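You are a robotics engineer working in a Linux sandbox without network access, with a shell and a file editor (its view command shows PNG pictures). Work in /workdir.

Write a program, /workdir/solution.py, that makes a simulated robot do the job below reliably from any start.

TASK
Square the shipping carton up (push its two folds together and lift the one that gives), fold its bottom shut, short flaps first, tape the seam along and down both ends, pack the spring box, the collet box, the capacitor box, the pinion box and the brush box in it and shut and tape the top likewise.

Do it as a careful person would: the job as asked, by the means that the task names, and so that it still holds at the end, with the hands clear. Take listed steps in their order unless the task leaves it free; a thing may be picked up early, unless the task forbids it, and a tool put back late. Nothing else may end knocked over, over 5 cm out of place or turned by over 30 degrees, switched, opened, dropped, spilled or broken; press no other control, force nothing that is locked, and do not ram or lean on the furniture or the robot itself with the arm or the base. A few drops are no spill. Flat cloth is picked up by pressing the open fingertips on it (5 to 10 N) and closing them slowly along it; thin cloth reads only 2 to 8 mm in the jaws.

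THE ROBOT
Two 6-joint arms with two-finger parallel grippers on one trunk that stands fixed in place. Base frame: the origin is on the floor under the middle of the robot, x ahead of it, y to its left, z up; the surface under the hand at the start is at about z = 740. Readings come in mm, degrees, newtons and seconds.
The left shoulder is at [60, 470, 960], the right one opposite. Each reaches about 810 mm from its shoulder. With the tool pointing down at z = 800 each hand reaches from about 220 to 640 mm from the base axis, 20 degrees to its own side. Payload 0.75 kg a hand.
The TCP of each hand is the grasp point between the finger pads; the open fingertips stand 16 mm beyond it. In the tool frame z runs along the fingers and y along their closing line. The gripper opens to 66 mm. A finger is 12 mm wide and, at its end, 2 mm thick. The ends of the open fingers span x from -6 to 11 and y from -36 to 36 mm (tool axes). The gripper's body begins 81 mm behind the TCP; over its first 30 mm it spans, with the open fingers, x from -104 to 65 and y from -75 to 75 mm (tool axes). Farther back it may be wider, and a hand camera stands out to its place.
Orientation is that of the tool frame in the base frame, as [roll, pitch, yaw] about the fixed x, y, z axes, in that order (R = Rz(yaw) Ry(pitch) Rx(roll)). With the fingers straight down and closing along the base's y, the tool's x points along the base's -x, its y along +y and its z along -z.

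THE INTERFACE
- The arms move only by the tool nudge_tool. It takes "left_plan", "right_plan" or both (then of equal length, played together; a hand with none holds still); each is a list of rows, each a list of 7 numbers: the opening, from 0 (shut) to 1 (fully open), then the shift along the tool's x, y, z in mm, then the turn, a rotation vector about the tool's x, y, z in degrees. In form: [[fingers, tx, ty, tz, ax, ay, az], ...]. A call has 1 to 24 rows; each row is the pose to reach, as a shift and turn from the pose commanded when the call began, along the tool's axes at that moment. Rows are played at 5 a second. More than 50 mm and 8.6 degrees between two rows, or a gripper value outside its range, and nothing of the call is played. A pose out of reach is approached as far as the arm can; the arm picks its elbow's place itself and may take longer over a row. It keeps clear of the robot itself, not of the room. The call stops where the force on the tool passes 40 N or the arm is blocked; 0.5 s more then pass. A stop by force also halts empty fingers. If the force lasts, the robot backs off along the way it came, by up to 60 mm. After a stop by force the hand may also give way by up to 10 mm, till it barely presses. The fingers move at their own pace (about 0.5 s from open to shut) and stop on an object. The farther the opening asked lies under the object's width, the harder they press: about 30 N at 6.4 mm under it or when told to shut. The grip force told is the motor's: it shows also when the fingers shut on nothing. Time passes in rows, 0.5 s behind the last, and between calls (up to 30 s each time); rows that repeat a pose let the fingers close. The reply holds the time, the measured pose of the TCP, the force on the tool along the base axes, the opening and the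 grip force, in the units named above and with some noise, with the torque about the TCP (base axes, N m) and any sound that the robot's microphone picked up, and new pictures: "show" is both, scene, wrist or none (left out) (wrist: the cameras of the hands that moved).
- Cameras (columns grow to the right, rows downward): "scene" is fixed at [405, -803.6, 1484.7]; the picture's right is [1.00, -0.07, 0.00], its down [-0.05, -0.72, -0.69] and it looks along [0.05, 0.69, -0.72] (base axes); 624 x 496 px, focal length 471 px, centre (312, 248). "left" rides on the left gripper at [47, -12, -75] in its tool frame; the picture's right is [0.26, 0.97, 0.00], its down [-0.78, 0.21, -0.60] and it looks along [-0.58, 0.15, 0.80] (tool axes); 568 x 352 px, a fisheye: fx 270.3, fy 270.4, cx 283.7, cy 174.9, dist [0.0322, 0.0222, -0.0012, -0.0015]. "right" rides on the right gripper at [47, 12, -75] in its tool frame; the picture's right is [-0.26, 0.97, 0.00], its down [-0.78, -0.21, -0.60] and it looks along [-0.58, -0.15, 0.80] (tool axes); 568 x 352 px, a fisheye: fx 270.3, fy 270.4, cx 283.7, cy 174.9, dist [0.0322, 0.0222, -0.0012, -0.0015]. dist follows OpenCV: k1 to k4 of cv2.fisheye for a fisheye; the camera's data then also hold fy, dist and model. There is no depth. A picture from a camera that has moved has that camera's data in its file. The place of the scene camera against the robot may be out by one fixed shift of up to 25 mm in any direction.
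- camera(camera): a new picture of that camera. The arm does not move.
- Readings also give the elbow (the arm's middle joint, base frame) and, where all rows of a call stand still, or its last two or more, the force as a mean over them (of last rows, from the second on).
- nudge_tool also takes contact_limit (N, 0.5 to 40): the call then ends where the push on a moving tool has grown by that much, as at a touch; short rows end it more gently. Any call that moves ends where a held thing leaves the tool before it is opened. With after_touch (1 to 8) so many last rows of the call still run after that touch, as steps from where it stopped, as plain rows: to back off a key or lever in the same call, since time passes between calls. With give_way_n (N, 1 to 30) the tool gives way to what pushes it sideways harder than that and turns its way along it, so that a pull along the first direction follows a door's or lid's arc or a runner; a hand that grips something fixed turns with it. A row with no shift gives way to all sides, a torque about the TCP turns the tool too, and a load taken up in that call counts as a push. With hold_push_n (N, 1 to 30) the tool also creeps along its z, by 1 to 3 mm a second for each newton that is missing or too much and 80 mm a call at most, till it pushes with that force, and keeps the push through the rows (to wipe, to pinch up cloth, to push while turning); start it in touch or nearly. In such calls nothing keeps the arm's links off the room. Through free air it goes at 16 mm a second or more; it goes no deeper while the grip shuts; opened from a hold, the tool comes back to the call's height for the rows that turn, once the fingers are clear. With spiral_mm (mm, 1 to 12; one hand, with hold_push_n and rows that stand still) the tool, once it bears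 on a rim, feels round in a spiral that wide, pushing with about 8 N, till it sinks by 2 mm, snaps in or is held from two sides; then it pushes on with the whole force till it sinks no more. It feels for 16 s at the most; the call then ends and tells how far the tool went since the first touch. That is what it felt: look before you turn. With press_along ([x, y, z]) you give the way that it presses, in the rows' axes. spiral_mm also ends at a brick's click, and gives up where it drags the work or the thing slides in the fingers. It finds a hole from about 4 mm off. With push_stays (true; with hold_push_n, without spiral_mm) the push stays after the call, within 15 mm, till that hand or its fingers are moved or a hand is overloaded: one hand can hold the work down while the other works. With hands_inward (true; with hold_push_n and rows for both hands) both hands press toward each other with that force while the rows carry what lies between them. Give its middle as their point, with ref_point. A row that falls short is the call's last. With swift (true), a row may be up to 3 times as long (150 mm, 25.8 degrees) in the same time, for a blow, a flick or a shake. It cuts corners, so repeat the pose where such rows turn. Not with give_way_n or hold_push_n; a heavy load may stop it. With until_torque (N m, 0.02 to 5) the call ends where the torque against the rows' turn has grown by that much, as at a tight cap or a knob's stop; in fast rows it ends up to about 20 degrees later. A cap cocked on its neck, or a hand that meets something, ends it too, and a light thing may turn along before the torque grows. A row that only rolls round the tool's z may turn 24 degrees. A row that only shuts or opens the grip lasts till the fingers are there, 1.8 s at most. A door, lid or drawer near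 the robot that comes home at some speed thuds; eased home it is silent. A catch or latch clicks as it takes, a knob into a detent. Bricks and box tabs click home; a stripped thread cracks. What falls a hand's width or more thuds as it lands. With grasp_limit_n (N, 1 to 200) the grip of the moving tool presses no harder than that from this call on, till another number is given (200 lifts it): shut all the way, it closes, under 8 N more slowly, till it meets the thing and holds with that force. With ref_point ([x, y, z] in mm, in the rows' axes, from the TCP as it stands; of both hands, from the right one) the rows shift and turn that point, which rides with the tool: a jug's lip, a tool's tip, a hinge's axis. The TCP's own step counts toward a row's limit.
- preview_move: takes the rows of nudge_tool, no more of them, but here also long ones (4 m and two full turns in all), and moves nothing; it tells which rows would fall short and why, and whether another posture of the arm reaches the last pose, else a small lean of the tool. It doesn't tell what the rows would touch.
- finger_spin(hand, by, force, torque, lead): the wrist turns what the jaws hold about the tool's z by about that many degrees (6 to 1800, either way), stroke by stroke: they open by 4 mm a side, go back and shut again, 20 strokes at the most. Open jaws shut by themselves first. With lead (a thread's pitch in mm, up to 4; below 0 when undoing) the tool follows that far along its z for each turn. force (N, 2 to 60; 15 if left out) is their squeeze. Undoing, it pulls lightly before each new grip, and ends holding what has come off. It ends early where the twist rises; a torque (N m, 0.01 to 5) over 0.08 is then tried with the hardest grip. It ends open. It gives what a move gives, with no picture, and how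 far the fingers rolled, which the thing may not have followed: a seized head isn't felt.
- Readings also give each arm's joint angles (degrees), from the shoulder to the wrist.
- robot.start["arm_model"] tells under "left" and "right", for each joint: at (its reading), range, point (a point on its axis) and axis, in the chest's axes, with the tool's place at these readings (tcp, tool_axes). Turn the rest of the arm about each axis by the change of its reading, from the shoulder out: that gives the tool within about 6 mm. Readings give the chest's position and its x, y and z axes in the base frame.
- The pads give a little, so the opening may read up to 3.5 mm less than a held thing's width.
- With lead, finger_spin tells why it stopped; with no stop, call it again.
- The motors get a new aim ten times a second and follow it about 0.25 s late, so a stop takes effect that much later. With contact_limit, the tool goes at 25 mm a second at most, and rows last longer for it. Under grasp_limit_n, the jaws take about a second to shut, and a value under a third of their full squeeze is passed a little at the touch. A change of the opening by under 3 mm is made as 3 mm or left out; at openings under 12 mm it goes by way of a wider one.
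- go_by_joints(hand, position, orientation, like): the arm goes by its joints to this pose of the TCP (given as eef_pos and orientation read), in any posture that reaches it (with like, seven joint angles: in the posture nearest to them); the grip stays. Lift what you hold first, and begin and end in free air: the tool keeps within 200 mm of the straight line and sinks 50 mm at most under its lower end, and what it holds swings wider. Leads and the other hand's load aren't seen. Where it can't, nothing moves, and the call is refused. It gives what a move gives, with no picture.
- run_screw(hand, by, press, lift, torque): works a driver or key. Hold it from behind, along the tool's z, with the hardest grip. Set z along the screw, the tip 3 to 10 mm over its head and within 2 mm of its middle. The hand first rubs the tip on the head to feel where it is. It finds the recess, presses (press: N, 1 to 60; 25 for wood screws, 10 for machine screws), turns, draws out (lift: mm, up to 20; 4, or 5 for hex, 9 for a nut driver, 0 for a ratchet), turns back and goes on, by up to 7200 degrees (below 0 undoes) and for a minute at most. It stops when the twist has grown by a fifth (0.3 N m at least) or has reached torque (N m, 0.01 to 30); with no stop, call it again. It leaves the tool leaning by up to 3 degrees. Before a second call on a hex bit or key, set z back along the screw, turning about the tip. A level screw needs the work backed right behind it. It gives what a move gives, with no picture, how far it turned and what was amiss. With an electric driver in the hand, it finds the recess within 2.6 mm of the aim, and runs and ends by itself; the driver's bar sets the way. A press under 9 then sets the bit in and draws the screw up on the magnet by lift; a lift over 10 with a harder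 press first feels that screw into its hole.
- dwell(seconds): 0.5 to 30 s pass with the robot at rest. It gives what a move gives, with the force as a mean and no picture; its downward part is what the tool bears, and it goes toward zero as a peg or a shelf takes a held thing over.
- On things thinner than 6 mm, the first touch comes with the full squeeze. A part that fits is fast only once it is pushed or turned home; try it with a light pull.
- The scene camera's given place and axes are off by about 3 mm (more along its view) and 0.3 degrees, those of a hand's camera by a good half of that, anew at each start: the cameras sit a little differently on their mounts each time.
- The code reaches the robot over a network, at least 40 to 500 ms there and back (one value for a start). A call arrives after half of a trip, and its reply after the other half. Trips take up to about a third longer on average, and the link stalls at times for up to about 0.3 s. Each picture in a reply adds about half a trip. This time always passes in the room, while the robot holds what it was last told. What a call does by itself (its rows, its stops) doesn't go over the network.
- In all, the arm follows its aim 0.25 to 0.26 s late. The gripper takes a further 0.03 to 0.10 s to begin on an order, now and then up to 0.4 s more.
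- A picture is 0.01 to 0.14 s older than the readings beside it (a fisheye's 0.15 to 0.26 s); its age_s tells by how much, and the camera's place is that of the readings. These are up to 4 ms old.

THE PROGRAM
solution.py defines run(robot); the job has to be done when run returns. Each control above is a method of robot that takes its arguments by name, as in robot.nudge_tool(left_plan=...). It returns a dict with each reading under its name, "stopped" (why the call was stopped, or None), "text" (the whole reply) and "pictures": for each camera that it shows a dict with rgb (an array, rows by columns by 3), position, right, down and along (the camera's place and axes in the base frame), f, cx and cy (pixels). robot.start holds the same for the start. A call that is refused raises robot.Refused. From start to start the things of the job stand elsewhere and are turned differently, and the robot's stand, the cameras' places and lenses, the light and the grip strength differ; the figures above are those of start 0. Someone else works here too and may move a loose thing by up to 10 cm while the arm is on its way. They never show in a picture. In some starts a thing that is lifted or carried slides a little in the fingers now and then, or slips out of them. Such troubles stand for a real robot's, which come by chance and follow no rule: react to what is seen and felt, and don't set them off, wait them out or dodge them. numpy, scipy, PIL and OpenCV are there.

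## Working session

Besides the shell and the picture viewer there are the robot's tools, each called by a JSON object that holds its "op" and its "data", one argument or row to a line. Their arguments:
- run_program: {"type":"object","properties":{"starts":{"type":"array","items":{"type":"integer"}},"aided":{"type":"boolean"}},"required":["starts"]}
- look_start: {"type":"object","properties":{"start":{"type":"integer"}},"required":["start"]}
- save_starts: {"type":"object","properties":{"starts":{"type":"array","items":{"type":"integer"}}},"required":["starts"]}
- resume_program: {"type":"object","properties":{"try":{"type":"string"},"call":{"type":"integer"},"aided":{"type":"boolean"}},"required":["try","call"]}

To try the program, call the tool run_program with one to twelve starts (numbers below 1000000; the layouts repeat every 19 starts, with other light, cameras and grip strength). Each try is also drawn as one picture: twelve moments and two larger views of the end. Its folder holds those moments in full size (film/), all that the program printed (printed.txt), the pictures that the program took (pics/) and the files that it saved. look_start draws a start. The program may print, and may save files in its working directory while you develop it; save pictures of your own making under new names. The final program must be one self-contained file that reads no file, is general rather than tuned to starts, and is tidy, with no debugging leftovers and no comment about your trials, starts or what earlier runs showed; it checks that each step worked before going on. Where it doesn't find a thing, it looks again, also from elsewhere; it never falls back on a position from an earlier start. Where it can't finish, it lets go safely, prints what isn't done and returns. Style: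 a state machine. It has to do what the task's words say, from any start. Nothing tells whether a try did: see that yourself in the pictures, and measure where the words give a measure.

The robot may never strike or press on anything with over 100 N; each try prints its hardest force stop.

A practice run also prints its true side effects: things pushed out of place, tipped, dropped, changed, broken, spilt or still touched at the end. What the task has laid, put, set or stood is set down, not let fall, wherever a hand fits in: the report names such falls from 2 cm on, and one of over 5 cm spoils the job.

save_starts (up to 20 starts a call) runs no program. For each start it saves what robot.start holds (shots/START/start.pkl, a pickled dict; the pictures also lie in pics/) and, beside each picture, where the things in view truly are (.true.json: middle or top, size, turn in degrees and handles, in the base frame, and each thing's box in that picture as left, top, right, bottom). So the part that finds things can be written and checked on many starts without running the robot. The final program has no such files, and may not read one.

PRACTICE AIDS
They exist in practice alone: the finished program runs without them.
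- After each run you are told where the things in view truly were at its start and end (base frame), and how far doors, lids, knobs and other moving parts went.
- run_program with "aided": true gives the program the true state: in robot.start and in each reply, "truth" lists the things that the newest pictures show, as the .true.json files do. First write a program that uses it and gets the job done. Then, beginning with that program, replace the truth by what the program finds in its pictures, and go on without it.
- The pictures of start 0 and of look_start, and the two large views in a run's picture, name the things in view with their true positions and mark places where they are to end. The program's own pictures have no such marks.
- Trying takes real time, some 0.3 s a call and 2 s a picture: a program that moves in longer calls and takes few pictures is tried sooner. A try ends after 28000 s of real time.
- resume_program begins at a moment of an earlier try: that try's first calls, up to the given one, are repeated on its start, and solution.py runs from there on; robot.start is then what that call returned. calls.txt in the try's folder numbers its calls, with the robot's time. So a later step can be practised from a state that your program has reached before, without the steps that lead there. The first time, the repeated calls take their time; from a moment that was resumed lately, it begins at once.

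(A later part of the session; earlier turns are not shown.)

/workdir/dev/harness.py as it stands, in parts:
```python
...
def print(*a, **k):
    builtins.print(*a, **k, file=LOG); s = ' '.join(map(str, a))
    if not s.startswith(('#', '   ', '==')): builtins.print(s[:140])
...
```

{"op": "run_program", "data": {
  "starts": [2031,2032,2033,2034,2035,2036,2037,2038,2039,2040,2041,2042],
  "aided": true
}}

```text
start 2031: the program ran to its end; ended at 2122 s after 869 calls; force stops 0; side effects: none; picture: runs/123_start2031/film.png
truly, at the start (base frame, mm): shipping carton middle [362.0, -101.0, 742.0], turned -66.0 degrees; spring box middle [317.0, 106.0, 753.0], turned -157.0 degrees; shipping carton inside top [323.0, -118.0, 818.0], turned -66.0 degrees; collet box middle [554.0, 73.0, 755.0], turned -72.0 degrees; capacitor box middle [429.0, 112.0, 756.0], turned -74.0 degrees; pinion box middle [512.0, 170.0, 758.0], turned 71.0 degrees; brush box middle [421.0, 228.0, 752.0], turned 12.0 degrees; shipping carton front bottom flap middle [283.0, -136.0, 742.0], turned to 0.0 degrees (shut 90.0, open 0.0); shipping carton left bottom flap middle [272.0, -103.0, 748.0], turned to 0.0 degrees (shut 90.0, open 0.0); shipping carton left top flap middle [423.0, -36.0, 748.0], turned to 0.0 degrees (shut 90.0, open 0.0); shipping carton back bottom flap middle [344.0, -273.0, 751.0], turned to 0.0 degrees (shut 90.0, open 0.0); shipping carton left wall middle [347.0, -69.0, 748.0], turned to 2.0 degrees (shut 90.0, open 0.0); shipping carton back wall middle [423.0, -238.0, 751.0], turned to 178.0 degrees (shut 90.0, open 0.0); shipping carton right bottom flap middle [362.0, -304.0, 744.0], turned to -0.0 degrees (shut 90.0, open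 0.0); shipping carton front top flap middle [440.0, -66.0, 742.0], turned to 0.0 degrees (shut 90.0, open 0.0); shipping carton right wall middle [437.0, -270.0, 744.0], turned to 2.0 degrees (shut 90.0, open 0.0)
truly, at the end (base frame, mm): shipping carton middle [499.0, -81.0, 790.0], turned -37.0 degrees; shipping carton inside top [452.0, -142.0, 748.0], turned -37.0 degrees
truly, parts that move: shipping carton front bottom flap turns from 90 (shut) to 0 (open) degrees: 0 at the start, -1.6 to 90.3 on the way, 90 at the end; shipping carton left bottom flap turns from 90 (shut) to 0 (open) degrees: 0 at the start, -0.6 to 144 on the way, 89.7 at the end; shipping carton left top flap turns from 90 (shut) to 0 (open) degrees: 0 at the start, -2.4 to 142.4 on the way, 90 at the end; shipping carton back bottom flap turns from 90 (shut) to 0 (open) degrees: 0 at the start, -7.7 to 90.3 on the way, 90 at the end; shipping carton left wall turns from 90 (shut) to 0 (open) degrees: 2 at the start, 2 to 135 on the way, 88.3 at the end; shipping carton back wall turns from 90 (shut) to 0 (open) degrees: 178 at the start, 45 to 178 on the way, 91.7 at the end; shipping carton right bottom flap turns from 90 (shut) to 0 (open) degrees: -0 at the start, -4 to 144.6 on the way, 89.7 at the end; shipping carton front top flap turns from 90 (shut) to 0 (open) degrees: 0 at the start, -89.4 to 90.3 on the way, 90.3 at the end
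!! STOP 440 stopped in row 6 (right hand): the held thing left the tool; the commanded pose is now the measured one
pack: stopped in row 6 (right hand): the held thing left the tool; the commanded pose is now the measured one
!! STOP 538 stopped in row 4 (left hand): the held thing left the tool; the commanded pose is now the measured one
pack: stopped in row 4 (left hand): the held thing left the tool; the commanded pose is now the measured one
The carton is packed, shut and taped.
end r=1195 cpu=73

start 2032: the program ran to its end; ended at 2183 s after 838 calls; force stops 0; side effects: none; picture: runs/123_start2032/film.png
truly, at the start (base frame, mm): shipping carton middle [463.0, -45.0, 742.0], turned -90.0 degrees; spring box middle [440.0, 269.0, 753.0], turned -82.0 degrees; shipping carton inside top [421.0, -45.0, 818.0], turned -90.0 degrees; collet box middle [370.0, 283.0, 755.0], turned -106.0 degrees; capacitor box middle [462.0, 148.0, 756.0], turned -169.0 degrees; pinion box middle [515.0, 281.0, 758.0], turned -7.0 degrees; brush box middle [593.0, 277.0, 752.0], turned 98.0 degrees; shipping carton left bottom flap middle [381.0, -9.0, 748.0], turned to 0.0 degrees (shut 90.0, open 0.0); shipping carton front bottom flap middle [377.0, -44.0, 742.0], turned to 0.0 degrees (shut 90.0, open 0.0); shipping carton left wall middle [463.0, -10.0, 748.0], turned to 2.0 degrees (shut 90.0, open 0.0); shipping carton back bottom flap middle [376.0, -194.0, 751.0], turned to 0.0 degrees (shut 90.0, open 0.0); shipping carton right bottom flap middle [380.0, -229.0, 744.0], turned to -0.0 degrees (shut 90.0, open 0.0); shipping carton left top flap middle [546.0, -10.0, 748.0], turned to 0.0 degrees (shut 90.0, open 0.0); shipping carton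 back wall middle [462.0, -195.0, 751.0], turned to 178.0 degrees (shut 90.0, open 0.0); shipping carton front top flap middle [550.0, -45.0, 742.0], turned to 0.0 degrees (shut 90.0, open 0.0); shipping carton right wall middle [462.0, -230.0, 744.0], turned to 2.0 degrees (shut 90.0, open 0.0)
truly, at the end (base frame, mm): shipping carton middle [489.0, -98.0, 790.0], turned -37.0 degrees; shipping carton inside top [443.0, -159.0, 748.0], turned -37.0 degrees
truly, parts that move: shipping carton left bottom flap turns from 90 (shut) to 0 (open) degrees: 0 at the start, -1.9 to 142.6 on the way, 89.7 at the end; shipping carton front bottom flap turns from 90 (shut) to 0 (open) degrees: 0 at the start, -1.5 to 90.3 on the way, 90 at the end; shipping carton left wall turns from 90 (shut) to 0 (open) degrees: 2 at the start, 2 to 135 on the way, 89.4 at the end; shipping carton back bottom flap turns from 90 (shut) to 0 (open) degrees: 0 at the start, -9.1 to 90.4 on the way, 90 at the end; shipping carton right bottom flap turns from 90 (shut) to 0 (open) degrees: -0 at the start, -7.4 to 145.9 on the way, 89.7 at the end; shipping carton left top flap turns from 90 (shut) to 0 (open) degrees: 0 at the start, 0 to 142.6 on the way, 90 at the end; shipping carton back wall turns from 90 (shut) to 0 (open) degrees: 178 at the start, 45 to 178 on the way, 90.6 at the end; shipping carton front top flap turns from 90 (shut) to 0 (open) degrees: 0 at the start, -100.6 to 90.4 on the way, 90.3 at the end
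The carton is packed, shut and taped.
end r=1197 cpu=75

start 2033: the program ran to its end; ended at 2164 s after 939 calls; force stops 0; side effects: none; picture: runs/123_start2033/film.png
truly, at the start (base frame, mm): shipping carton middle [422.0, -254.0, 742.0], turned -56.0 degrees; spring box middle [583.0, 19.0, 753.0], turned 175.0 degrees; shipping carton inside top [387.0, -278.0, 818.0], turned -56.0 degrees; collet box middle [509.0, 152.0, 755.0], turned 123.0 degrees; capacitor box middle [377.0, 64.0, 756.0], turned 170.0 degrees; pinion box middle [358.0, 172.0, 758.0], turned -117.0 degrees; brush box middle [491.0, -15.0, 752.0], turned 129.0 degrees; shipping carton back wall middle [505.0, -379.0, 751.0], turned to 178.0 degrees (shut 90.0, open 0.0); shipping carton back bottom flap middle [433.0, -427.0, 751.0], turned to 0.0 degrees (shut 90.0, open 0.0); shipping carton left wall middle [402.0, -225.0, 748.0], turned to 2.0 degrees (shut 90.0, open 0.0); shipping carton front bottom flap middle [350.0, -302.0, 742.0], turned to 0.0 degrees (shut 90.0, open 0.0); shipping carton left bottom flap middle [334.0, -271.0, 748.0], turned to 0.0 degrees (shut 90.0, open 0.0); shipping carton back top flap middle [577.0, -331.0, 751.0], turned to 0.0 degrees (shut 90.0, open 0.0); shipping carton front top flap middle [494.0, -206.0, 742.0], turned to 0.0 degrees (shut 90.0, open 0.0); shipping carton left top flap middle [471.0, -179.0, 748.0], turned to 0.0 degrees (shut 90.0, open 0.0); red tape gun middle [607.0, -597.0, 769.0], turned 5.0 degrees
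truly, at the end (base frame, mm): shipping carton middle [499.0, -101.0, 790.0], turned -42.0 degrees; shipping carton inside top [448.0, -158.0, 748.0], turned -42.0 degrees
truly, parts that move: shipping carton back wall turns from 90 (shut) to 0 (open) degrees: 178 at the start, 45 to 178 on the way, 91.7 at the end; shipping carton back bottom flap turns from 90 (shut) to 0 (open) degrees: 0 at the start, -6.3 to 90.3 on the way, 90 at the end; shipping carton left wall turns from 90 (shut) to 0 (open) degrees: 2 at the start, 2 to 135 on the way, 88.3 at the end; shipping carton front bottom flap turns from 90 (shut) to 0 (open) degrees: 0 at the start, -1.5 to 90.3 on the way, 90 at the end; shipping carton left bottom flap turns from 90 (shut) to 0 (open) degrees: 0 at the start, -1.1 to 142.3 on the way, 89.7 at the end; shipping carton back top flap turns from 90 (shut) to 0 (open) degrees: 0 at the start, -102.9 to 90.3 on the way, 90 at the end; shipping carton front top flap turns from 90 (shut) to 0 (open) degrees: 0 at the start, -90.1 to 90.4 on the way, 90.3 at the end; shipping carton left top flap turns from 90 (shut) to 0 (open) degrees: 0 at the start, -0.8 to 142.5 on the way, 90 at the end
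!! STOP 466 stopped in row 7 (left hand): the held thing left the tool; the commanded pose is now the measured one
pack: stopped in row 7 (left hand): the held thing left the tool; the commanded pose is now the measured one
!! STOP 489 stopped in row 5 (left hand): the held thing left the tool; the commanded pose is now the measured one
pack: stopped in row 5 (left hand): the held thing left the tool; the commanded pose is now the measured one
!! STOP 511 stopped in row 8 (left hand): the held thing left the tool; the commanded pose is now the measured one
pack: stopped in row 8 (left hand): the held thing left the tool; the commanded pose is now the measured one
The carton is packed, shut and taped.
end r=1201 cpu=73

start 2034: the program ran to its end; ended at 2014 s after 840 calls; force stops 0; side effects: none; picture: runs/123_start2034/film.png
truly, at the start (base frame, mm): shipping carton middle [499.0, -151.0, 742.0], turned -73.0 degrees; spring box middle [354.0, 261.0, 753.0], turned -102.0 degrees; shipping carton inside top [458.0, -163.0, 818.0], turned -73.0 degrees; collet box middle [385.0, 162.0, 755.0], turned -50.0 degrees; capacitor box middle [387.0, 47.0, 756.0], turned 134.0 degrees; pinion box middle [475.0, 183.0, 758.0], turned 106.0 degrees; brush box middle [551.0, 96.0, 752.0], turned -33.0 degrees; shipping carton left bottom flap middle [410.0, -141.0, 748.0], turned to 0.0 degrees (shut 90.0, open 0.0); shipping carton front bottom flap middle [416.0, -176.0, 742.0], turned to 0.0 degrees (shut 90.0, open 0.0); shipping carton back bottom flap middle [458.0, -319.0, 751.0], turned to 0.0 degrees (shut 90.0, open 0.0); shipping carton left wall middle [489.0, -117.0, 748.0], turned to 2.0 degrees (shut 90.0, open 0.0); shipping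 carton back wall middle [541.0, -295.0, 751.0], turned to 178.0 degrees (shut 90.0, open 0.0); shipping carton left top flap middle [568.0, -94.0, 748.0], turned to 0.0 degrees (shut 90.0, open 0.0); shipping carton front top flap middle [581.0, -127.0, 742.0], turned to 0.0 degrees (shut 90.0, open 0.0); shipping carton back top flap middle [624.0, -270.0, 751.0], turned to 0.0 degrees (shut 90.0, open 0.0)
truly, at the end (base frame, mm): shipping carton middle [477.0, -115.0, 790.0], turned -38.0 degrees; shipping carton inside top [429.0, -176.0, 748.0], turned -38.0 degrees
truly, parts that move: shipping carton left bottom flap turns from 90 (shut) to 0 (open) degrees: 0 at the start, -1.3 to 142.7 on the way, 89.7 at the end; shipping carton front bottom flap turns from 90 (shut) to 0 (open) degrees: 0 at the start, -2.4 to 90.3 on the way, 90 at the end; shipping carton back bottom flap turns from 90 (shut) to 0 (open) degrees: 0 at the start, -7.4 to 90.3 on the way, 90 at the end; shipping carton left wall turns from 90 (shut) to 0 (open) degrees: 2 at the start, 2 to 135 on the way, 88 at the end; shipping carton back wall turns from 90 (shut) to 0 (open) degrees: 178 at the start, 45 to 178 on the way, 92 at the end; shipping carton left top flap turns from 90 (shut) to 0 (open) degrees: 0 at the start, 0 to 142.5 on the way, 90 at the end; shipping carton front top flap turns from 90 (shut) to 0 (open) degrees: 0 at the start, -88.5 to 90.3 on the way, 90.3 at the end; shipping carton back top flap turns from 90 (shut) to 0 (open) degrees: 0 at the start, -96.9 to 90.3 on the way, 90.1 at the end
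The carton is packed, shut and taped.
end r=1150 cpu=72

start 2035: the program ran to its end; ended at 2185 s after 862 calls; force stops 0; side effects: none; picture: runs/123_start2035/film.png
truly, at the start (base frame, mm): shipping carton middle [418.0, -123.0, 742.0], turned -68.0 degrees; spring box middle [561.0, 24.0, 753.0], turned -179.0 degrees; shipping carton inside top [379.0, -138.0, 818.0], turned -68.0 degrees; collet box middle [368.0, 153.0, 755.0], turned -89.0 degrees; capacitor box middle [404.0, 54.0, 756.0], turned 13.0 degrees; pinion box middle [285.0, 187.0, 758.0], turned 83.0 degrees; brush box middle [524.0, 211.0, 752.0], turned -101.0 degrees; shipping carton left bottom flap middle [328.0, -121.0, 748.0], turned to 0.0 degrees (shut 90.0, open 0.0); shipping carton front bottom flap middle [338.0, -155.0, 742.0], turned to 0.0 degrees (shut 90.0, open 0.0); shipping carton left wall middle [405.0, -90.0, 748.0], turned to 2.0 degrees (shut 90.0, open 0.0); shipping carton left top flap middle [481.0, -59.0, 748.0], turned to 0.0 degrees (shut 90.0, open 0.0); shipping carton back bottom flap middle [394.0, -294.0, 751.0], turned to 0.0 degrees (shut 90.0, open 0.0); shipping carton front top flap middle [498.0, -90.0, 742.0], turned to 0.0 degrees (shut 90.0, open 0.0); shipping carton back wall middle [474.0, -262.0, 751.0], turned to 178.0 degrees (shut 90.0, open 0.0); shipping carton right bottom flap middle [411.0, -325.0, 744.0], turned to -0.0 degrees (shut 90.0, open 0.0); shipping carton right wall middle [487.0, -295.0, 744.0], turned to 2.0 degrees (shut 90.0, open 0.0)
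truly, at the end (base frame, mm): shipping carton middle [501.0, -92.0, 790.0], turned -44.0 degrees; shipping carton inside top [447.0, -147.0, 748.0], turned -44.0 degrees
truly, parts that move: shipping carton left bottom flap turns from 90 (shut) to 0 (open) degrees: 0 at the start, -1.6 to 143.7 on the way, 89.7 at the end; shipping carton front bottom flap turns from 90 (shut) to 0 (open) degrees: 0 at the start, -1.5 to 90.4 on the way, 90 at the end; shipping carton left wall turns from 90 (shut) to 0 (open) degrees: 2 at the start, 2 to 135 on the way, 88.6 at the end; shipping carton left top flap turns from 90 (shut) to 0 (open) degrees: 0 at the start, 0 to 142.5 on the way, 90 at the end; shipping carton back bottom flap turns from 90 (shut) to 0 (open) degrees: 0 at the start, -8.7 to 90.4 on the way, 90 at the end; shipping carton front top flap turns from 90 (shut) to 0 (open) degrees: 0 at the start, -88 to 90.3 on the way, 90.3 at the end; shipping carton back wall turns from 90 (shut) to 0 (open) degrees: 178 at the start, 45 to 178 on the way, 91.4 at the end; shipping carton right bottom flap turns from 90 (shut) to 0 (open) degrees: -0 at the start, -2.2 to 143.2 on the way, 89.7 at the end
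seek: a box is not in sight
The carton is packed, shut and taped.
end r=1193 cpu=73

start 2036: the program ran to its end; ended at 1977 s after 823 calls; force stops 0; side effects: none; picture: runs/123_start2036/film.png
truly, at the start (base frame, mm): shipping carton middle [446.0, -96.0, 742.0], turned -85.0 degrees; spring box middle [297.0, 55.0, 753.0], turned -163.0 degrees; shipping carton inside top [404.0, -99.0, 818.0], turned -85.0 degrees; collet box middle [335.0, 126.0, 755.0], turned -10.0 degrees; capacitor box middle [292.0, -123.0, 756.0], turned 103.0 degrees; pinion box middle [427.0, 125.0, 758.0], turned 165.0 degrees; brush box middle [501.0, 120.0, 752.0], turned 69.0 degrees; shipping carton back bottom flap middle [373.0, -253.0, 751.0], turned to 0.0 degrees (shut 90.0, open 0.0); shipping carton back wall middle [459.0, -245.0, 751.0], turned to 178.0 degrees (shut 90.0, open 0.0); shipping carton front bottom flap middle [360.0, -103.0, 742.0], turned to 0.0 degrees (shut 90.0, open 0.0); shipping carton left bottom flap middle [361.0, -68.0, 748.0], turned to 0.0 degrees (shut 90.0, open 0.0); shipping carton left wall middle [443.0, -61.0, 748.0], turned to 2.0 degrees (shut 90.0, open 0.0); shipping carton back top flap middle [545.0, -238.0, 751.0], turned to 0.0 degrees (shut 90.0, open 0.0); shipping carton left top flap middle [525.0, -54.0, 748.0], turned to 0.0 degrees (shut 90.0, open 0.0); shipping carton front top flap middle [532.0, -88.0, 742.0], turned to 0.0 degrees (shut 90.0, open 0.0); leaflet middle [774.0, -221.0, 873.0], turned -76.0 degrees
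truly, at the end (base frame, mm): shipping carton middle [484.0, -103.0, 790.0], turned -43.0 degrees; shipping carton inside top [432.0, -159.0, 748.0], turned -43.0 degrees
truly, parts that move: shipping carton back bottom flap turns from 90 (shut) to 0 (open) degrees: 0 at the start, -6.4 to 90.4 on the way, 90.1 at the end; shipping carton back wall turns from 90 (shut) to 0 (open) degrees: 178 at the start, 45 to 178 on the way, 91.6 at the end; shipping carton front bottom flap turns from 90 (shut) to 0 (open) degrees: 0 at the start, -1.5 to 90.3 on the way, 90 at the end; shipping carton left bottom flap turns from 90 (shut) to 0 (open) degrees: 0 at the start, -1.7 to 142.7 on the way, 89.7 at the end; shipping carton left wall turns from 90 (shut) to 0 (open) degrees: 2 at the start, 2 to 135 on the way, 88.4 at the end; shipping carton back top flap turns from 90 (shut) to 0 (open) degrees: 0 at the start, -102.9 to 90.3 on the way, 90.1 at the end; shipping carton left top flap turns from 90 (shut) to 0 (open) degrees: 0 at the start, -2.5 to 142.5 on the way, 90 at the end; shipping carton front top flap turns from 90 (shut) to 0 (open) degrees: 0 at the start, -107.9 to 90.4 on the way, 90.3 at the end
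The carton is packed, shut and taped.
end r=1106 cpu=72

start 2037: the program ran to its end; ended at 2374 s after 916 calls; force stops 0; side effects: none; picture: runs/123_start2037/film.png
truly, at the start (base frame, mm): shipping carton middle [471.0, -193.0, 742.0], turned -95.0 degrees; spring box middle [531.0, 100.0, 753.0], turned -130.0 degrees; shipping carton inside top [429.0, -190.0, 818.0], turned -95.0 degrees; collet box middle [452.0, 56.0, 755.0], turned 92.0 degrees; capacitor box middle [357.0, 45.0, 756.0], turned 25.0 degrees; pinion box middle [302.0, -48.0, 758.0], turned 63.0 degrees; brush box middle [323.0, 176.0, 752.0], turned -115.0 degrees; shipping carton back bottom flap middle [373.0, -335.0, 751.0], turned to 0.0 degrees (shut 90.0, open 0.0); shipping carton front bottom flap middle [385.0, -186.0, 742.0], turned to 0.0 degrees (shut 90.0, open 0.0); shipping carton left bottom flap middle [392.0, -151.0, 748.0], turned to 0.0 degrees (shut 90.0, open 0.0); shipping carton right bottom flap middle [374.0, -371.0, 744.0], turned to -0.0 degrees (shut 90.0, open 0.0); shipping carton back wall middle [459.0, -342.0, 751.0], turned to 178.0 degrees (shut 90.0, open 0.0); shipping carton left wall middle [474.0, -158.0, 748.0], turned to 2.0 degrees (shut 90.0, open 0.0); shipping carton right wall middle [456.0, -378.0, 744.0], turned to 2.0 degrees (shut 90.0, open 0.0); shipping carton back top flap middle [545.0, -349.0, 751.0], turned to 0.0 degrees (shut 90.0, open 0.0); shipping carton left top flap middle [556.0, -165.0, 748.0], turned to 0.0 degrees (shut 90.0, open 0.0)
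truly, at the end (base frame, mm): shipping carton middle [495.0, -99.0, 790.0], turned -46.0 degrees; spring box middle [591.0, 64.0, 753.0], turned -138.0 degrees; shipping carton inside top [440.0, -151.0, 748.0], turned -46.0 degrees; collet box middle [441.0, -111.0, 761.0], turned 44.0 degrees; capacitor box middle [488.0, -149.0, 762.0], turned 45.0 degrees; pinion box middle [409.0, -185.0, 761.0], turned -137.0 degrees; brush box middle [469.0, -228.0, 759.0], turned 133.0 degrees; shipping carton back top flap middle [365.0, -231.0, 859.0], turned to -56.7 degrees (shut 90.0, open 0.0); red tape gun middle [466.0, -602.0, 769.0], turned 21.0 degrees
truly, parts that move: shipping carton back bottom flap turns from 90 (shut) to 0 (open) degrees: 0 at the start, -5.6 to 90.3 on the way, 90 at the end; shipping carton front bottom flap turns from 90 (shut) to 0 (open) degrees: 0 at the start, -1.3 to 90.3 on the way, 90 at the end; shipping carton left bottom flap turns from 90 (shut) to 0 (open) degrees: 0 at the start, -1.3 to 142.7 on the way, 89.7 at the end; shipping carton right bottom flap turns from 90 (shut) to 0 (open) degrees: -0 at the start, -2.9 to 145.9 on the way, 89.7 at the end; shipping carton back wall turns from 90 (shut) to 0 (open) degrees: 178 at the start, 45 to 178 on the way, 92.5 at the end; shipping carton left wall turns from 90 (shut) to 0 (open) degrees: 2 at the start, 2 to 135 on the way, 87.5 at the end; shipping carton right wall turns from 90 (shut) to 0 (open) degrees: 2 at the start, 2 to 135 on the way, 87.5 at the end; shipping carton back top flap turns from 90 (shut) to 0 (open) degrees: 0 at the start, -95.9 to 5.5 on the way, -56.7 at the end
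seek: a box is not in sight
clear: the fingers have missed the spring box
clear: a box cannot be moved out of the way
clear: a box cannot be moved out of the way
clear: a box cannot be moved out of the way
clear: a box cannot be moved out of the way
pack: no box can be passed to the right hand
pack: no box can be passed to the right hand
seek: a box is not in sight
pack: no box can be passed to the right hand
pack: no box can be passed to the right hand
pack: no box can be passed to the right hand
pack: no box can be passed to the right hand
seek: a box is not in sight
pack: no box can be passed to the right hand
pack: no box can be passed to the right hand
pack: no box can be passed to the right hand
pack: no box can be passed to the right hand
seek: a box is not in sight
pack: no box can be passed to the right hand
pack: no box can be passed to the right hand
Giving up at 'pack': the spring box is not packed; the top is not shut and taped.
end r=1168 cpu=64

start 2038: the program ran to its end; ended at 2070 s after 857 calls; force stops 0; side effects: none; picture: runs/123_start2038/film.png
truly, at the start (base frame, mm): shipping carton middle [411.0, -121.0, 742.0], turned -48.0 degrees; spring box middle [374.0, 194.0, 753.0], turned 61.0 degrees; shipping carton inside top [380.0, -150.0, 818.0], turned -48.0 degrees; collet box middle [292.0, 251.0, 755.0], turned -73.0 degrees; capacitor box middle [305.0, 105.0, 756.0], turned 89.0 degrees; pinion box middle [607.0, 109.0, 758.0], turned -51.0 degrees; brush box middle [522.0, 89.0, 752.0], turned -60.0 degrees; shipping carton left bottom flap middle [326.0, -151.0, 748.0], turned to 0.0 degrees (shut 90.0, open 0.0); shipping carton front bottom flap middle [347.0, -179.0, 742.0], turned to 0.0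 degrees (shut 90.0, open 0.0); shipping carton left wall middle [387.0, -95.0, 748.0], turned to 2.0 degrees (shut 90.0, open 0.0); shipping carton back bottom flap middle [448.0, -290.0, 751.0], turned to 0.0 degrees (shut 90.0, open 0.0); shipping carton back wall middle [512.0, -232.0, 751.0], turned to 178.0 degrees (shut 90.0, open 0.0); shipping carton right bottom flap middle [475.0, -313.0, 744.0], turned to -0.0 degrees (shut 90.0, open 0.0); shipping carton left top flap middle [448.0, -40.0, 748.0], turned to 0.0 degrees (shut 90.0, open 0.0); shipping carton front top flap middle [474.0, -63.0, 742.0], turned to 0.0 degrees (shut 90.0, open 0.0); shipping carton back top flap middle [576.0, -174.0, 751.0], turned to 0.0 degrees (shut 90.0, open 0.0)
truly, at the end (base frame, mm): shipping carton middle [495.0, -100.0, 790.0], turned -43.0 degrees; shipping carton inside top [443.0, -155.0, 748.0], turned -43.0 degrees
truly, parts that move: shipping carton left bottom flap turns from 90 (shut) to 0 (open) degrees: 0 at the start, -1 to 143.4 on the way, 89.7 at the end; shipping carton front bottom flap turns from 90 (shut) to 0 (open) degrees: 0 at the start, -1.5 to 90.3 on the way, 90 at the end; shipping carton left wall turns from 90 (shut) to 0 (open) degrees: 2 at the start, 2 to 135 on the way, 88.3 at the end; shipping carton back bottom flap turns from 90 (shut) to 0 (open) degrees: 0 at the start, -6.1 to 90.3 on the way, 90 at the end; shipping carton back wall turns from 90 (shut) to 0 (open) degrees: 178 at the start, 45 to 178 on the way, 91.7 at the end; shipping carton right bottom flap turns from 90 (shut) to 0 (open) degrees: -0 at the start, -3.3 to 146 on the way, 89.7 at the end; shipping carton left top flap turns from 90 (shut)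 to 0 (open) degrees: 0 at the start, 0 to 142.5 on the way, 90 at the end; shipping carton front top flap turns from 90 (shut) to 0 (open) degrees: 0 at the start, -100.1 to 90.3 on the way, 90.3 at the end
seek: a box is not in sight
The carton is packed, shut and taped.
end r=1137 cpu=74

start 2039: the program ran to its end; ended at 2519 s after 1084 calls; force stops 0; side effects: none; picture: runs/123_start2039/film.png
truly, at the start (base frame, mm): shipping carton middle [468.0, -57.0, 742.0], turned -81.0 degrees; spring box middle [525.0, 141.0, 753.0], turned -42.0 degrees; shipping carton inside top [426.0, -64.0, 818.0], turned -81.0 degrees; collet box middle [333.0, 118.0, 755.0], turned 95.0 degrees; capacitor box middle [486.0, 237.0, 756.0], turned -6.0 degrees; pinion box middle [308.0, 254.0, 758.0], turned 154.0 degrees; brush box middle [421.0, 142.0, 752.0], turned 155.0 degrees; shipping carton left bottom flap middle [381.0, -35.0, 748.0], turned to 0.0 degrees (shut 90.0, open 0.0); shipping carton front bottom flap middle [382.0, -71.0, 742.0], turned to 0.0 degrees (shut 90.0, open 0.0); shipping carton left wall middle [462.0, -22.0, 748.0], turned to 2.0 degrees (shut 90.0, open 0.0); shipping carton left top flap middle [544.0, -10.0, 748.0], turned to 0.0 degrees (shut 90.0, open 0.0); shipping carton back bottom flap middle [406.0, -219.0, 751.0], turned to 0.0 degrees (shut 90.0, open 0.0); shipping carton front top flap middle [553.0, -44.0, 742.0], turned to 0.0 degrees (shut 90.0, open 0.0); shipping carton back wall middle [491.0, -205.0, 751.0], turned to 178.0 degrees (shut 90.0, open 0.0); shipping carton back top flap middle [576.0, -192.0, 751.0], turned to 0.0 degrees (shut 90.0, open 0.0)
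truly, at the end (base frame, mm): shipping carton middle [485.0, -111.0, 790.0], turned -46.0 degrees; shipping carton inside top [431.0, -164.0, 748.0], turned -46.0 degrees
truly, parts that move: shipping carton left bottom flap turns from 90 (shut) to 0 (open) degrees: 0 at the start, -1.1 to 142.6 on the way, 89.7 at the end; shipping carton front bottom flap turns from 90 (shut) to 0 (open) degrees: 0 at the start, -1 to 90.3 on the way, 90 at the end; shipping carton left wall turns from 90 (shut) to 0 (open) degrees: 2 at the start, 2 to 135 on the way, 88.3 at the end; shipping carton left top flap turns from 90 (shut) to 0 (open) degrees: 0 at the start, -1.7 to 142.5 on the way, 90 at the end; shipping carton back bottom flap turns from 90 (shut) to 0 (open) degrees: 0 at the start, -5.6 to 90.4 on the way, 90 at the end; shipping carton front top flap turns from 90 (shut) to 0 (open) degrees: 0 at the start, -112.6 to 90.3 on the way, 90.3 at the end; shipping carton back wall turns from 90 (shut) to 0 (open) degrees: 178 at the start, 45 to 178 on the way, 91.7 at the end; shipping carton back top flap turns from 90 (shut) to 0 (open) degrees: 0 at the start, -97.8 to 90.3 on the way, 90.1 at the end
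clear: the fingers have missed the spring box
check_tape: the tape is not whole
check_tape: the tape is not whole
The carton is packed, shut and taped.
end r=1426 cpu=80

start 2040: the program ran to its end; ended at 2507 s after 1028 calls; force stops 0; side effects: none; picture: runs/123_start2040/film.png
truly, at the start (base frame, mm): spring box middle [345.0, 177.0, 753.0], turned -82.0 degrees; shipping carton inside top [431.0, -183.0, 818.0], turned -113.0 degrees; collet box middle [399.0, 8.0, 755.0], turned -98.0 degrees; capacitor box middle [473.0, 25.0, 756.0], turned -100.0 degrees; pinion box middle [307.0, 87.0, 758.0], turned -149.0 degrees; brush box middle [564.0, -21.0, 752.0], turned -151.0 degrees; shipping carton back bottom flap middle [332.0, -304.0, 751.0], turned to 0.0 degrees (shut 90.0, open 0.0); shipping carton left bottom flap middle [407.0, -135.0, 748.0], turned to 0.0 degrees (shut 90.0, open 0.0); shipping carton right bottom flap middle [322.0, -338.0, 744.0], turned to -0.0 degrees (shut 90.0, open 0.0); shipping carton back wall middle [412.0, -338.0, 751.0], turned to 178.0 degrees (shut 90.0, open 0.0); shipping carton front bottom flap middle [390.0, -166.0, 742.0], turned to 0.0 degrees (shut 90.0, open 0.0); shipping carton right wall middle [398.0, -370.0, 744.0], turned to 2.0 degrees (shut 90.0, open 0.0); shipping carton left wall middle [483.0, -167.0, 748.0], turned to 2.0 degrees (shut 90.0, open 0.0); shipping carton back top flap middle [492.0, -371.0, 751.0], turned to 0.0 degrees (shut 90.0, open 0.0); shipping carton right top flap middle [475.0, -402.0, 744.0], turned to -0.0 degrees (shut 90.0, open 0.0); shipping carton front top flap middle [549.0, -232.0, 742.0], turned to 0.0 degrees (shut 90.0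, open 0.0)
truly, at the end (base frame, mm): shipping carton middle [493.0, -100.0, 790.0], turned -41.0 degrees; shipping carton inside top [442.0, -158.0, 748.0], turned -41.0 degrees
truly, parts that move: shipping carton back bottom flap turns from 90 (shut) to 0 (open) degrees: 0 at the start, -11.3 to 90.4 on the way, 90 at the end; shipping carton left bottom flap turns from 90 (shut) to 0 (open) degrees: 0 at the start, -1 to 143 on the way, 89.7 at the end; shipping carton right bottom flap turns from 90 (shut) to 0 (open) degrees: -0 at the start, -4.6 to 144.7 on the way, 89.7 at the end; shipping carton back wall turns from 90 (shut) to 0 (open) degrees: 178 at the start, 45 to 178 on the way, 91.6 at the end; shipping carton front bottom flap turns from 90 (shut) to 0 (open) degrees: 0 at the start, 0 to 90.3 on the way, 90 at the end; shipping carton right wall turns from 90 (shut) to 0 (open) degrees: 2 at the start, 2 to 135 on the way, 88.4 at the end; shipping carton left wall turns from 90 (shut) to 0 (open) degrees: 2 at the start, 2 to 135 on the way, 88.4 at the end; shipping carton back top flap turns from 90 (shut) to 0 (open) degrees: 0 at the start, -96 to 90.3 on the way, 90 at the end
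pack: the fingers have missed the spring box
!! STOP 917 stopped in row 6 (right hand): the held thing left the tool; the commanded pose is now the measured one
take_gun: stopped in row 6 (right hand): the held thing left the tool; the commanded pose is now the measured one
The carton is packed, shut and taped.
end r=1383 cpu=87

start 2041: the program ran to its end; ended at 2211 s after 817 calls; force stops 0; side effects: none; picture: runs/123_start2041/film.png
truly, at the start (base frame, mm): shipping carton middle [503.0, -143.0, 742.0], turned -84.0 degrees; spring box middle [289.0, 111.0, 753.0], turned -153.0 degrees; shipping carton inside top [461.0, -147.0, 818.0], turned -84.0 degrees; collet box middle [384.0, 300.0, 755.0], turned -1.0 degrees; capacitor box middle [406.0, 57.0, 756.0], turned -128.0 degrees; pinion box middle [396.0, 176.0, 758.0], turned 40.0 degrees; brush box middle [547.0, 176.0, 752.0], turned -16.0 degrees; shipping carton front bottom flap middle [417.0, -151.0, 742.0], turned to 0.0 degrees (shut 90.0, open 0.0); shipping carton left bottom flap middle [418.0, -116.0, 748.0], turned to 0.0 degrees (shut 90.0, open 0.0); shipping carton back bottom flap middle [432.0, -300.0, 751.0], turned to 0.0 degrees (shut 90.0, open 0.0); shipping carton left wall middle [500.0, -108.0, 748.0], turned to 2.0 degrees (shut 90.0, open 0.0); shipping carton right bottom flap middle [439.0, -335.0, 744.0], turned to -0.0 degrees (shut 90.0, open 0.0); shipping carton back wall middle [518.0, -292.0, 751.0], turned to 178.0 degrees (shut 90.0, open 0.0); shipping carton left top flap middle [582.0, -99.0, 748.0], turned to 0.0 degrees (shut 90.0, open 0.0); shipping carton front top flap middle [589.0, -134.0, 742.0], turned to 0.0 degrees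 (shut 90.0, open 0.0); shipping carton back top flap middle [604.0, -283.0, 751.0], turned to 0.0 degrees (shut 90.0, open 0.0)
truly, at the end (base frame, mm): shipping carton middle [498.0, -101.0, 790.0], turned -47.0 degrees; shipping carton inside top [442.0, -154.0, 748.0], turned -47.0 degrees
truly, parts that move: shipping carton front bottom flap turns from 90 (shut) to 0 (open) degrees: 0 at the start, -3.5 to 90.3 on the way, 90 at the end; shipping carton left bottom flap turns from 90 (shut) to 0 (open) degrees: 0 at the start, 0 to 142.3 on the way, 89.7 at the end; shipping carton back bottom flap turns from 90 (shut) to 0 (open) degrees: 0 at the start, -9.5 to 90.3 on the way, 90 at the end; shipping carton left wall turns from 90 (shut) to 0 (open) degrees: 2 at the start, 2 to 133.8 on the way, 88.7 at the end; shipping carton right bottom flap turns from 90 (shut) to 0 (open) degrees: -0 at the start, -0.1 to 145.8 on the way, 89.7 at the end; shipping carton back wall turns from 90 (shut) to 0 (open) degrees: 178 at the start, 46.2 to 178 on the way, 91.3 at the end; shipping carton left top flap turns from 90 (shut) to 0 (open) degrees: 0 at the start, 0 to 142.5 on the way, 90 at the end; shipping carton front top flap turns from 90 (shut) to 0 (open) degrees: 0 at the start, -89.1 to 90.4 on the way, 90.3 at the end
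!! STOP 157 stopped in row 23 (right hand): the arm was blocked (hand on something outside); the commanded pose is now the measured one
fold_short: stopped in row 23 (right hand): the arm was blocked (hand on something outside); the commanded pose is now the measured one
pack: the fingers have missed the spring box
The carton is packed, shut and taped.
end r=1161 cpu=71

start 2042: the program ran to its end; ended at 2379 s after 956 calls; force stops 0; side effects: none; picture: runs/123_start2042/film.png
truly, at the start (base frame, mm): shipping carton middle [452.0, -83.0, 742.0], turned -93.0 degrees; spring box middle [281.0, 104.0, 753.0], turned -96.0 degrees; shipping carton inside top [410.0, -80.0, 818.0], turned -93.0 degrees; collet box middle [345.0, 268.0, 755.0], turned 63.0 degrees; capacitor box middle [580.0, 114.0, 756.0], turned 108.0 degrees; pinion box middle [503.0, 182.0, 758.0], turned -7.0 degrees; brush box middle [401.0, 151.0, 752.0], turned 77.0 degrees; shipping carton front bottom flap middle [366.0, -78.0, 742.0], turned to 0.0 degrees (shut 90.0, open 0.0); shipping carton left bottom flap middle [372.0, -43.0, 748.0], turned to 0.0 degrees (shut 90.0, open 0.0); shipping carton back bottom flap middle [357.0, -227.0, 751.0], turned to 0.0 degrees (shut 90.0, open 0.0); shipping carton left wall middle [454.0, -48.0, 748.0], turned to 2.0 degrees (shut 90.0, open 0.0); shipping carton right bottom flap middle [359.0, -263.0, 744.0], turned to -0.0 degrees (shut 90.0, open 0.0); shipping carton back wall middle [443.0, -233.0, 751.0], turned to 178.0 degrees (shut 90.0, open 0.0); shipping carton left top flap middle [537.0, -53.0, 748.0], turned to 0.0 degrees (shut 90.0, open 0.0); shipping carton front top flap middle [538.0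, -88.0, 742.0], turned to 0.0 degrees (shut 90.0, open 0.0); shipping carton back top flap middle [529.0, -238.0, 751.0], turned to 0.0 degrees (shut 90.0, open 0.0)
truly, at the end (base frame, mm): shipping carton middle [493.0, -115.0, 790.0], turned -48.0 degrees; shipping carton inside top [436.0, -166.0, 748.0], turned -48.0 degrees; collet box middle [443.0, -124.0, 761.0], turned 43.0 degrees; capacitor box middle [426.0, -5.0, 763.0], turned 32.0 degrees; pinion box middle [403.0, -195.0, 761.0], turned 133.0 degrees; brush box middle [462.0, -247.0, 759.0], turned -49.0 degrees; shipping carton back top flap middle [359.0, -245.0, 858.0], turned to -59.3 degrees (shut 90.0, open 0.0)
truly, parts that move: shipping carton front bottom flap turns from 90 (shut) to 0 (open) degrees: 0 at the start, -3.2 to 90.3 on the way, 90 at the end; shipping carton left bottom flap turns from 90 (shut) to 0 (open) degrees: 0 at the start, -0.6 to 145 on the way, 89.7 at the end; shipping carton back bottom flap turns from 90 (shut) to 0 (open) degrees: 0 at the start, -8 to 90.3 on the way, 90 at the end; shipping carton left wall turns from 90 (shut) to 0 (open) degrees: 2 at the start, 2 to 134.2 on the way, 87.4 at the end; shipping carton right bottom flap turns from 90 (shut) to 0 (open) degrees: -0 at the start, -0 to 146.9 on the way, 89.7 at the end; shipping carton back wall turns from 90 (shut) to 0 (open) degrees: 178 at the start, 45.8 to 178 on the way, 92.6 at the end; shipping carton left top flap turns from 90 (shut) to 0 (open) degrees: 0 at the start, -5.2 to 0 on the way, -1.4 at the end; shipping carton front top flap turns from 90 (shut) to 0 (open) degrees: 0 at the start, -110.6 to 1.6 on the way, -65.6 at the end
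!! STOP 481 stopped in row 5 (right hand): the held thing left the tool; the commanded pose is now the measured one
pack: stopped in row 5 (right hand): the held thing left the tool; the commanded pose is now the measured one
pack: the fingers have missed the capacitor box
seek: a box is not in sight
pack: the capacitor box is not where it was
seek: a box is not in sight
pack: the capacitor box is not as it was
pack: no box can be passed to the right hand
pack: no box can be passed to the right hand
pack: no box can be passed to the right hand
seek: a box is not in sight
pack: no box can be passed to the right hand
pack: no box can be passed to the right hand
pack: no box can be passed to the right hand
pack: no box can be passed to the right hand
seek: a box is not in sight
pack: no box can be passed to the right hand
pack: no box can be passed to the right hand
pack: no box can be passed to the right hand
pack: no box can be passed to the right hand
seek: a box is not in sight
pack: no box can be passed to the right hand
Giving up at 'pack': the capacitor box is not packed; the top is not shut and taped.
end r=1153 cpu=62
```

```bash
cd /workdir; sed -n '/    # ---- boxes/,/    def spot(self/p' src/40_job.py; grep -n "# ----" src/40_job.py; sed -n '/    def in_the_way(self/,/    def slide(self/p' src/40_job.py; sed -n '/^class Box/,$p' src/15_things.py
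```

```text
3:# ---------------------------------------------------------------- the job
174:    # ---- looking
292:    # ---- the boxes
486:    # ---- the carton
869:    # ---- the tape
    def in_the_way(self, item, margin=0):
        """Whether a box lies where the carton or a hand needs room, or could not be fetched later."""
        (name, box), flat = item, self.at_opening()
        opened = Carton(upright([*self.WORK, TABLE + Carton.ON_BOTTOM], self.WORK_YAW), 90.0, (0, -55, 0, -55) + (90,) * 4)
        zones = [Block(upright([*self.WORK, TABLE], -55), np.array([185.0, 125, 60])),
                 Block(upright(flat.corner(-1, -1), flat.yaw), np.array([85.0, 45, 60])),
                 Block(upright(flat.pose.at([0, 0, 50]), flat.yaw), np.array([195.0, 190, 60])),
                 Block(upright(self.carton.pose.p, self.carton.yaw), np.array([195.0, 135, 60]))]
        return min(gap(zone, box.footprint()).min() for zone in zones) < margin or \
            self.best_grip(self.left, name, box, blocks=opened.blocks())[0] < 1 + margin / 5

    def clear(self):
        """Moves a box that is in the way to the left."""
        boxes = sorted(filter(self.in_the_way, self.boxes.items()), key=lambda item: -item[1].pose.p[1])
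        for margin, (name, _) in itertools.product((28, 10), boxes):
            if self.shift_box(name, [420, 260], 330, lambda box: not self.in_the_way((name, box), margin)):
                return
        self.forget([name for name, _ in boxes])
        raise Setback("a box cannot be moved out of the way")

    def pack(self):
        """Packs the next box with the right hand, or has it moved to where that hand can take it."""
        for name in [name for name in self.SLOTS if name in self.boxes]:
            if self.boxes[name].size[2] > BOXES[name][2] and self.tries["topple", name] < 3 and self.topple(name):
                return
            rating, grip = self.best_grip(self.right, name, self.boxes[name], True)
            if rating > 3:
                return self.stow(name, grip)
            if self.shift_box(name, self.WORK + [-75, 215], 90, lambda box: self.best_grip(self.right, name, box, True)[0] > 9):
                return
        self.forget(list(self.boxes))
        raise Setback("no box can be passed to the right hand")

    def topple(self, name):
        """Tips a box over that has landed on its side or end, where there is room; so tall, it would stop the short flaps."""
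        rig, box, blocks = self.rig, self.boxes[name], self.clutter(but=name) + self.carton.blocks()
        (length, thickness, height), (along, across, _) = box.size, box.pose.R.T
        onward = across * np.sign(across @ (self.carton.pose.p - box.pose.p))
        pivot, top = box.pose.p + (thickness * onward - height * Z) / 2, box.pose.p + height / 2 * Z + 2 * onward
        swept = np.linspace(top, pivot + height * onward + thickness * Z, 6)
        if min(gap(block, swept + side * length / 2 * along).min() for block in blocks for side in (-1, 1)) < 4:
            return False
        arc = [pivot + turn(np.cross(Z, onward), angle) @ (top - pivot) for angle in (0, 20, 40, 60)]
        for arm, lean, facing in itertools.product(rig.arms, (5, 20), (1, -1)):
            way = [leaning(place, unit((arm.shoulder - top) * [1, 1, 0]), lean, facing * Z) for place in [top + 30 * Z] + arc]
            if arm.ease(way, blocks) > 3:
                self.park(rig.arms[arm is self.left])
                rig.begin(arm, {0: way}, 0.0)
                rig.settle([arm])
                del self.boxes[name]
                self.tries["topple", name] += 1
                rig.move({arm: [Goal(hand, push=-3 * Z) for hand in way[1:]] + [way[0], way[0] + 120 * Z]}, step=6)
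                return True
        return False

    def stow(self, name, grip):
        """Sets a box in its slot. The hand tilts and comes down from the middle, to keep clear of the walls."""
        rig, arm, (along, across, _, facing) = self.rig, self.right, self.SLOTS[name]
        floor = -Carton.ON_BOTTOM + Carton.BOARD * (1 + (abs(along) > 0))
        inward = turn(Y, -7 * np.sign(along)) if facing % 180 else turn(X, 7 * np.sign(across))
        box = self.boxes[name].moved(upright([along, across, floor + self.boxes[name].size[2] / 2], facing - 90 * grip[0]))
        slot = Pose(box.pose.p + 3 * Z, inward @ box.pose.R)
        self.park(self.left)
        hand = self.carton.pose @ slot @ self.pick(arm, name, grip)
        above = hand + self.carton.pose.R @ [-0.1 * along, -0.25 * across, 180]
        rig.begin(arm, {0: [above, hand]})
        self.confirm(arm)
        self.expect()
        rig.settle([arm])
        self.set_down(hand, 180)
        if any(map(self.within, spots(self.eyes.views(arm.name), name, TABLE + 35))):
            self.packed.add(name)
            self.load += box.blocks()
            del self.tries["pack"]

    # ---- the carton

    def slide(self):
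class Box(namedtuple("Box", "pose size")):
    """A small box; its z axis is the one that points up."""

    @staticmethod
    def shapes(name, level=TABLE):
        """A box that rests at a level: lying flat, on its side and on end."""
        sizes = [np.array(BOXES[name], float)[order] for order in ([0, 1, 2], [0, 2, 1], [1, 2, 0])]
        return [Box(upright([0, 0, level + size[2] / 2], 0), size) for size in sizes]

    def moved(self, pose):
        return self._replace(pose=pose)

    def blocks(self):
        return [Block(self.pose, self.size / 2)]

    def footprint(self):
        return self.pose.at(np.array([[1, 1, 0], [1, -1, 0], [-1, 1, 0], [-1, -1, 0]]) * self.size / 2)

    def grip(self, quarter, lean, skew=0, tilt=0):
        """A hand's pose in the box's frame, its wrist leaning away from its camera. Squeezing undoes skew and tilt."""
        place = np.array([-min(max(lean - 5, 0), 10) * (quarter % 2 == 0), 0, self.size[2] / 2 - 13])
        return upright(np.zeros(3), 90 * quarter + skew) @ Pose(place, turn(X, tilt) @ axes(X * sin(lean) - Z * cos(lean), X))


class Gun(namedtuple("Gun", "pose")):
    """The tape gun, in a frame whose x runs from the handle to the roller and whose z is along the roller."""

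    ON_SIDE, WEIGHT = 29.0, 5.0
    ROLLER, ROLLER_RADIUS = np.array([141.5, -50.5, 0]), 12.0
    BALLS = np.array([[42, 8, 0, 58], [130, -45, 0, 32], [-40, -17, 0, 25], [-130, -17, 0, 25]], float)

    def moved(self, pose):
        return self._replace(pose=pose)

    def blocks(self):
        """The coloured parts: the handle, and the roll as eight slices."""
        roll = [Block(self.pose @ upright([37, 11, 2], 22.5 * i), np.array([51.0, 10.1, 24])) for i in range(8)]
        return [Block(self.pose @ upright([-89.5, -15.5, 1], 0), np.array([64.0, 10, 18]))] + roll

    @staticmethod
    def grip(slope):
        """The hand's pose in the gun's frame."""
        return Pose(np.array([-50.0, -17, -10]), axes(X * cos(slope) - Z * sin(slope), X))

    def bulk(self):
        return self.blocks()[:1] + [Block(self.pose @ upright([60, 0, 0], 0), np.array([94.0, 63, 29]))]


class Handle(Gun):
    """What a hand's camera sees of the tape gun from close by."""

    def blocks(self):
        return [Block(self.pose @ upright([-86.5, -17, 1], 0), np.array([62.0, 10, 18]))]


BOXES = {"spring": (60, 40, 26), "collet": (70, 42, 30), "capacitor": (66, 46, 32), "pinion": (50, 50, 36),
         "brush": (56, 36, 24)}
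```

```bash
cd /workdir; python - <<'E'
import cv2,glob,numpy as np
ims=[cv2.imread(sorted(glob.glob(f'/workdir/runs/123_start{s}/film/*'))[-1]) for s in (2037,2042)]
print([sorted(glob.glob(f'/workdir/runs/123_start{s}/film/*'))[-3:] for s in (2037,)])
ims=[cv2.imread(f'/workdir/runs/123_start{s}/film.png')[600:,68:572] for s in (2037,2042)]
cv2.imwrite('/tmp/m.png',np.hstack(ims))
E
sed -n '/^== #481/,$p;/STOP 481/,+42p' runs/123_start2042/log.txt | cut -c1-150 | head -48
```

```text
[['/workdir/runs/123_start2037/film/09_2116s.png', '/workdir/runs/123_start2037/film/10_2268s.png', '/workdir/runs/123_start2037/film/11_2374s.png']]
!! STOP 481 stopped in row 5 (right hand): the held thing left the tool; the commanded pose is now the measured one
pack: stopped in row 5 (right hand): the held thing left the tool; the commanded pose is now the measured one
== #487 t=1221 r=658 seek
   find col 0.96 d[1 0 0] y-1 
== #495 t=1236 r=666 pack
   locate col 0.92 d[ 3 -4  0] y0 
#506 ('picked', 'collet', (2, -11)) r[ 0 -3 -5]o41 
   locate 0.83 d[ 1 -1  0] y0 w0 b-1/1/2/-0  C[ 441 -161  790] y-46 t0 w93 b-0/-66/-1/-59 
#514 ('down', 'collet') r[-3  0 -1]o41 C[ 441 -161  790] y-46 t0 w93 b3/-66/-1/-59 box[-31  34 -21] y0 t8
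   carton 0.93 d[ 2 -3  0] y0 w-0 b1/-1/-2/-0  C[ 441 -161  790] y-46 t0 w93 b-0/-66/-1/-59 
== #523 t=1296 r=698 pack
   locate cap 0.92 d[-6  0  0] y0 
#530 ('picked', 'capacitor', (0, 0, 0, 0)) l[0 2 1]o44 C[ 441 -161  790] y-46 t0 w93 b1/-66/-1/-59
#535 ('down', 'capacitor') l[0 1 2]o44  box[-202  108  -34] y-24 t0
   locate cap 0.92 d[-5 -1  0] y0 
== #541 t=1343 r=719 pack
   locate cap 0.92 d[ 4 -4  0] y1 
#553 ('picked', 'capacitor', (2, -11)) r[ 2 -2 -1]o0 C[ 441 -161  790] y-46 t0 w93 b-0/-66/-1/-59
pack: the fingers have missed the capacitor box
== #561 t=1386 r=735 seek
   find cap 0.80 d[2 1 0] y-4 
   find capacitor none 
seek: a box is not in sight
== #583 t=1442 r=759 seek
   find cap 0.87 d[ 6 -4 -7] y4 
== #591 t=1456 r=766 pack
   locate cap 0.45 d[-19 -22  -7] y8 
   find cap 0.58 d[-6 -6  0] y0 
pack: the capacitor box is not where it was
== #602 t=1487 r=776 seek
   find cap 0.80 d[2 1 0] y-4 
   find capacitor none 
seek: a box is not in sight
== #624 t=1544 r=798 seek
   find cap 0.90 d[ 5 -5 -7] y-3 
== #632 t=1557 r=805 pack
   locate cap 0.56 d[ -1 -10  -7] y-1 
   find cap 0.77 d[-5 -2  0] y0 
pack: the capacitor box is not as it was
== #643 t=1590 r=818 pack
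== #650 t=1612 r=826 seek
   find cap 0.81 d[ 7 -6 -7] y-0 
== #659 t=1634 r=836 pack
```

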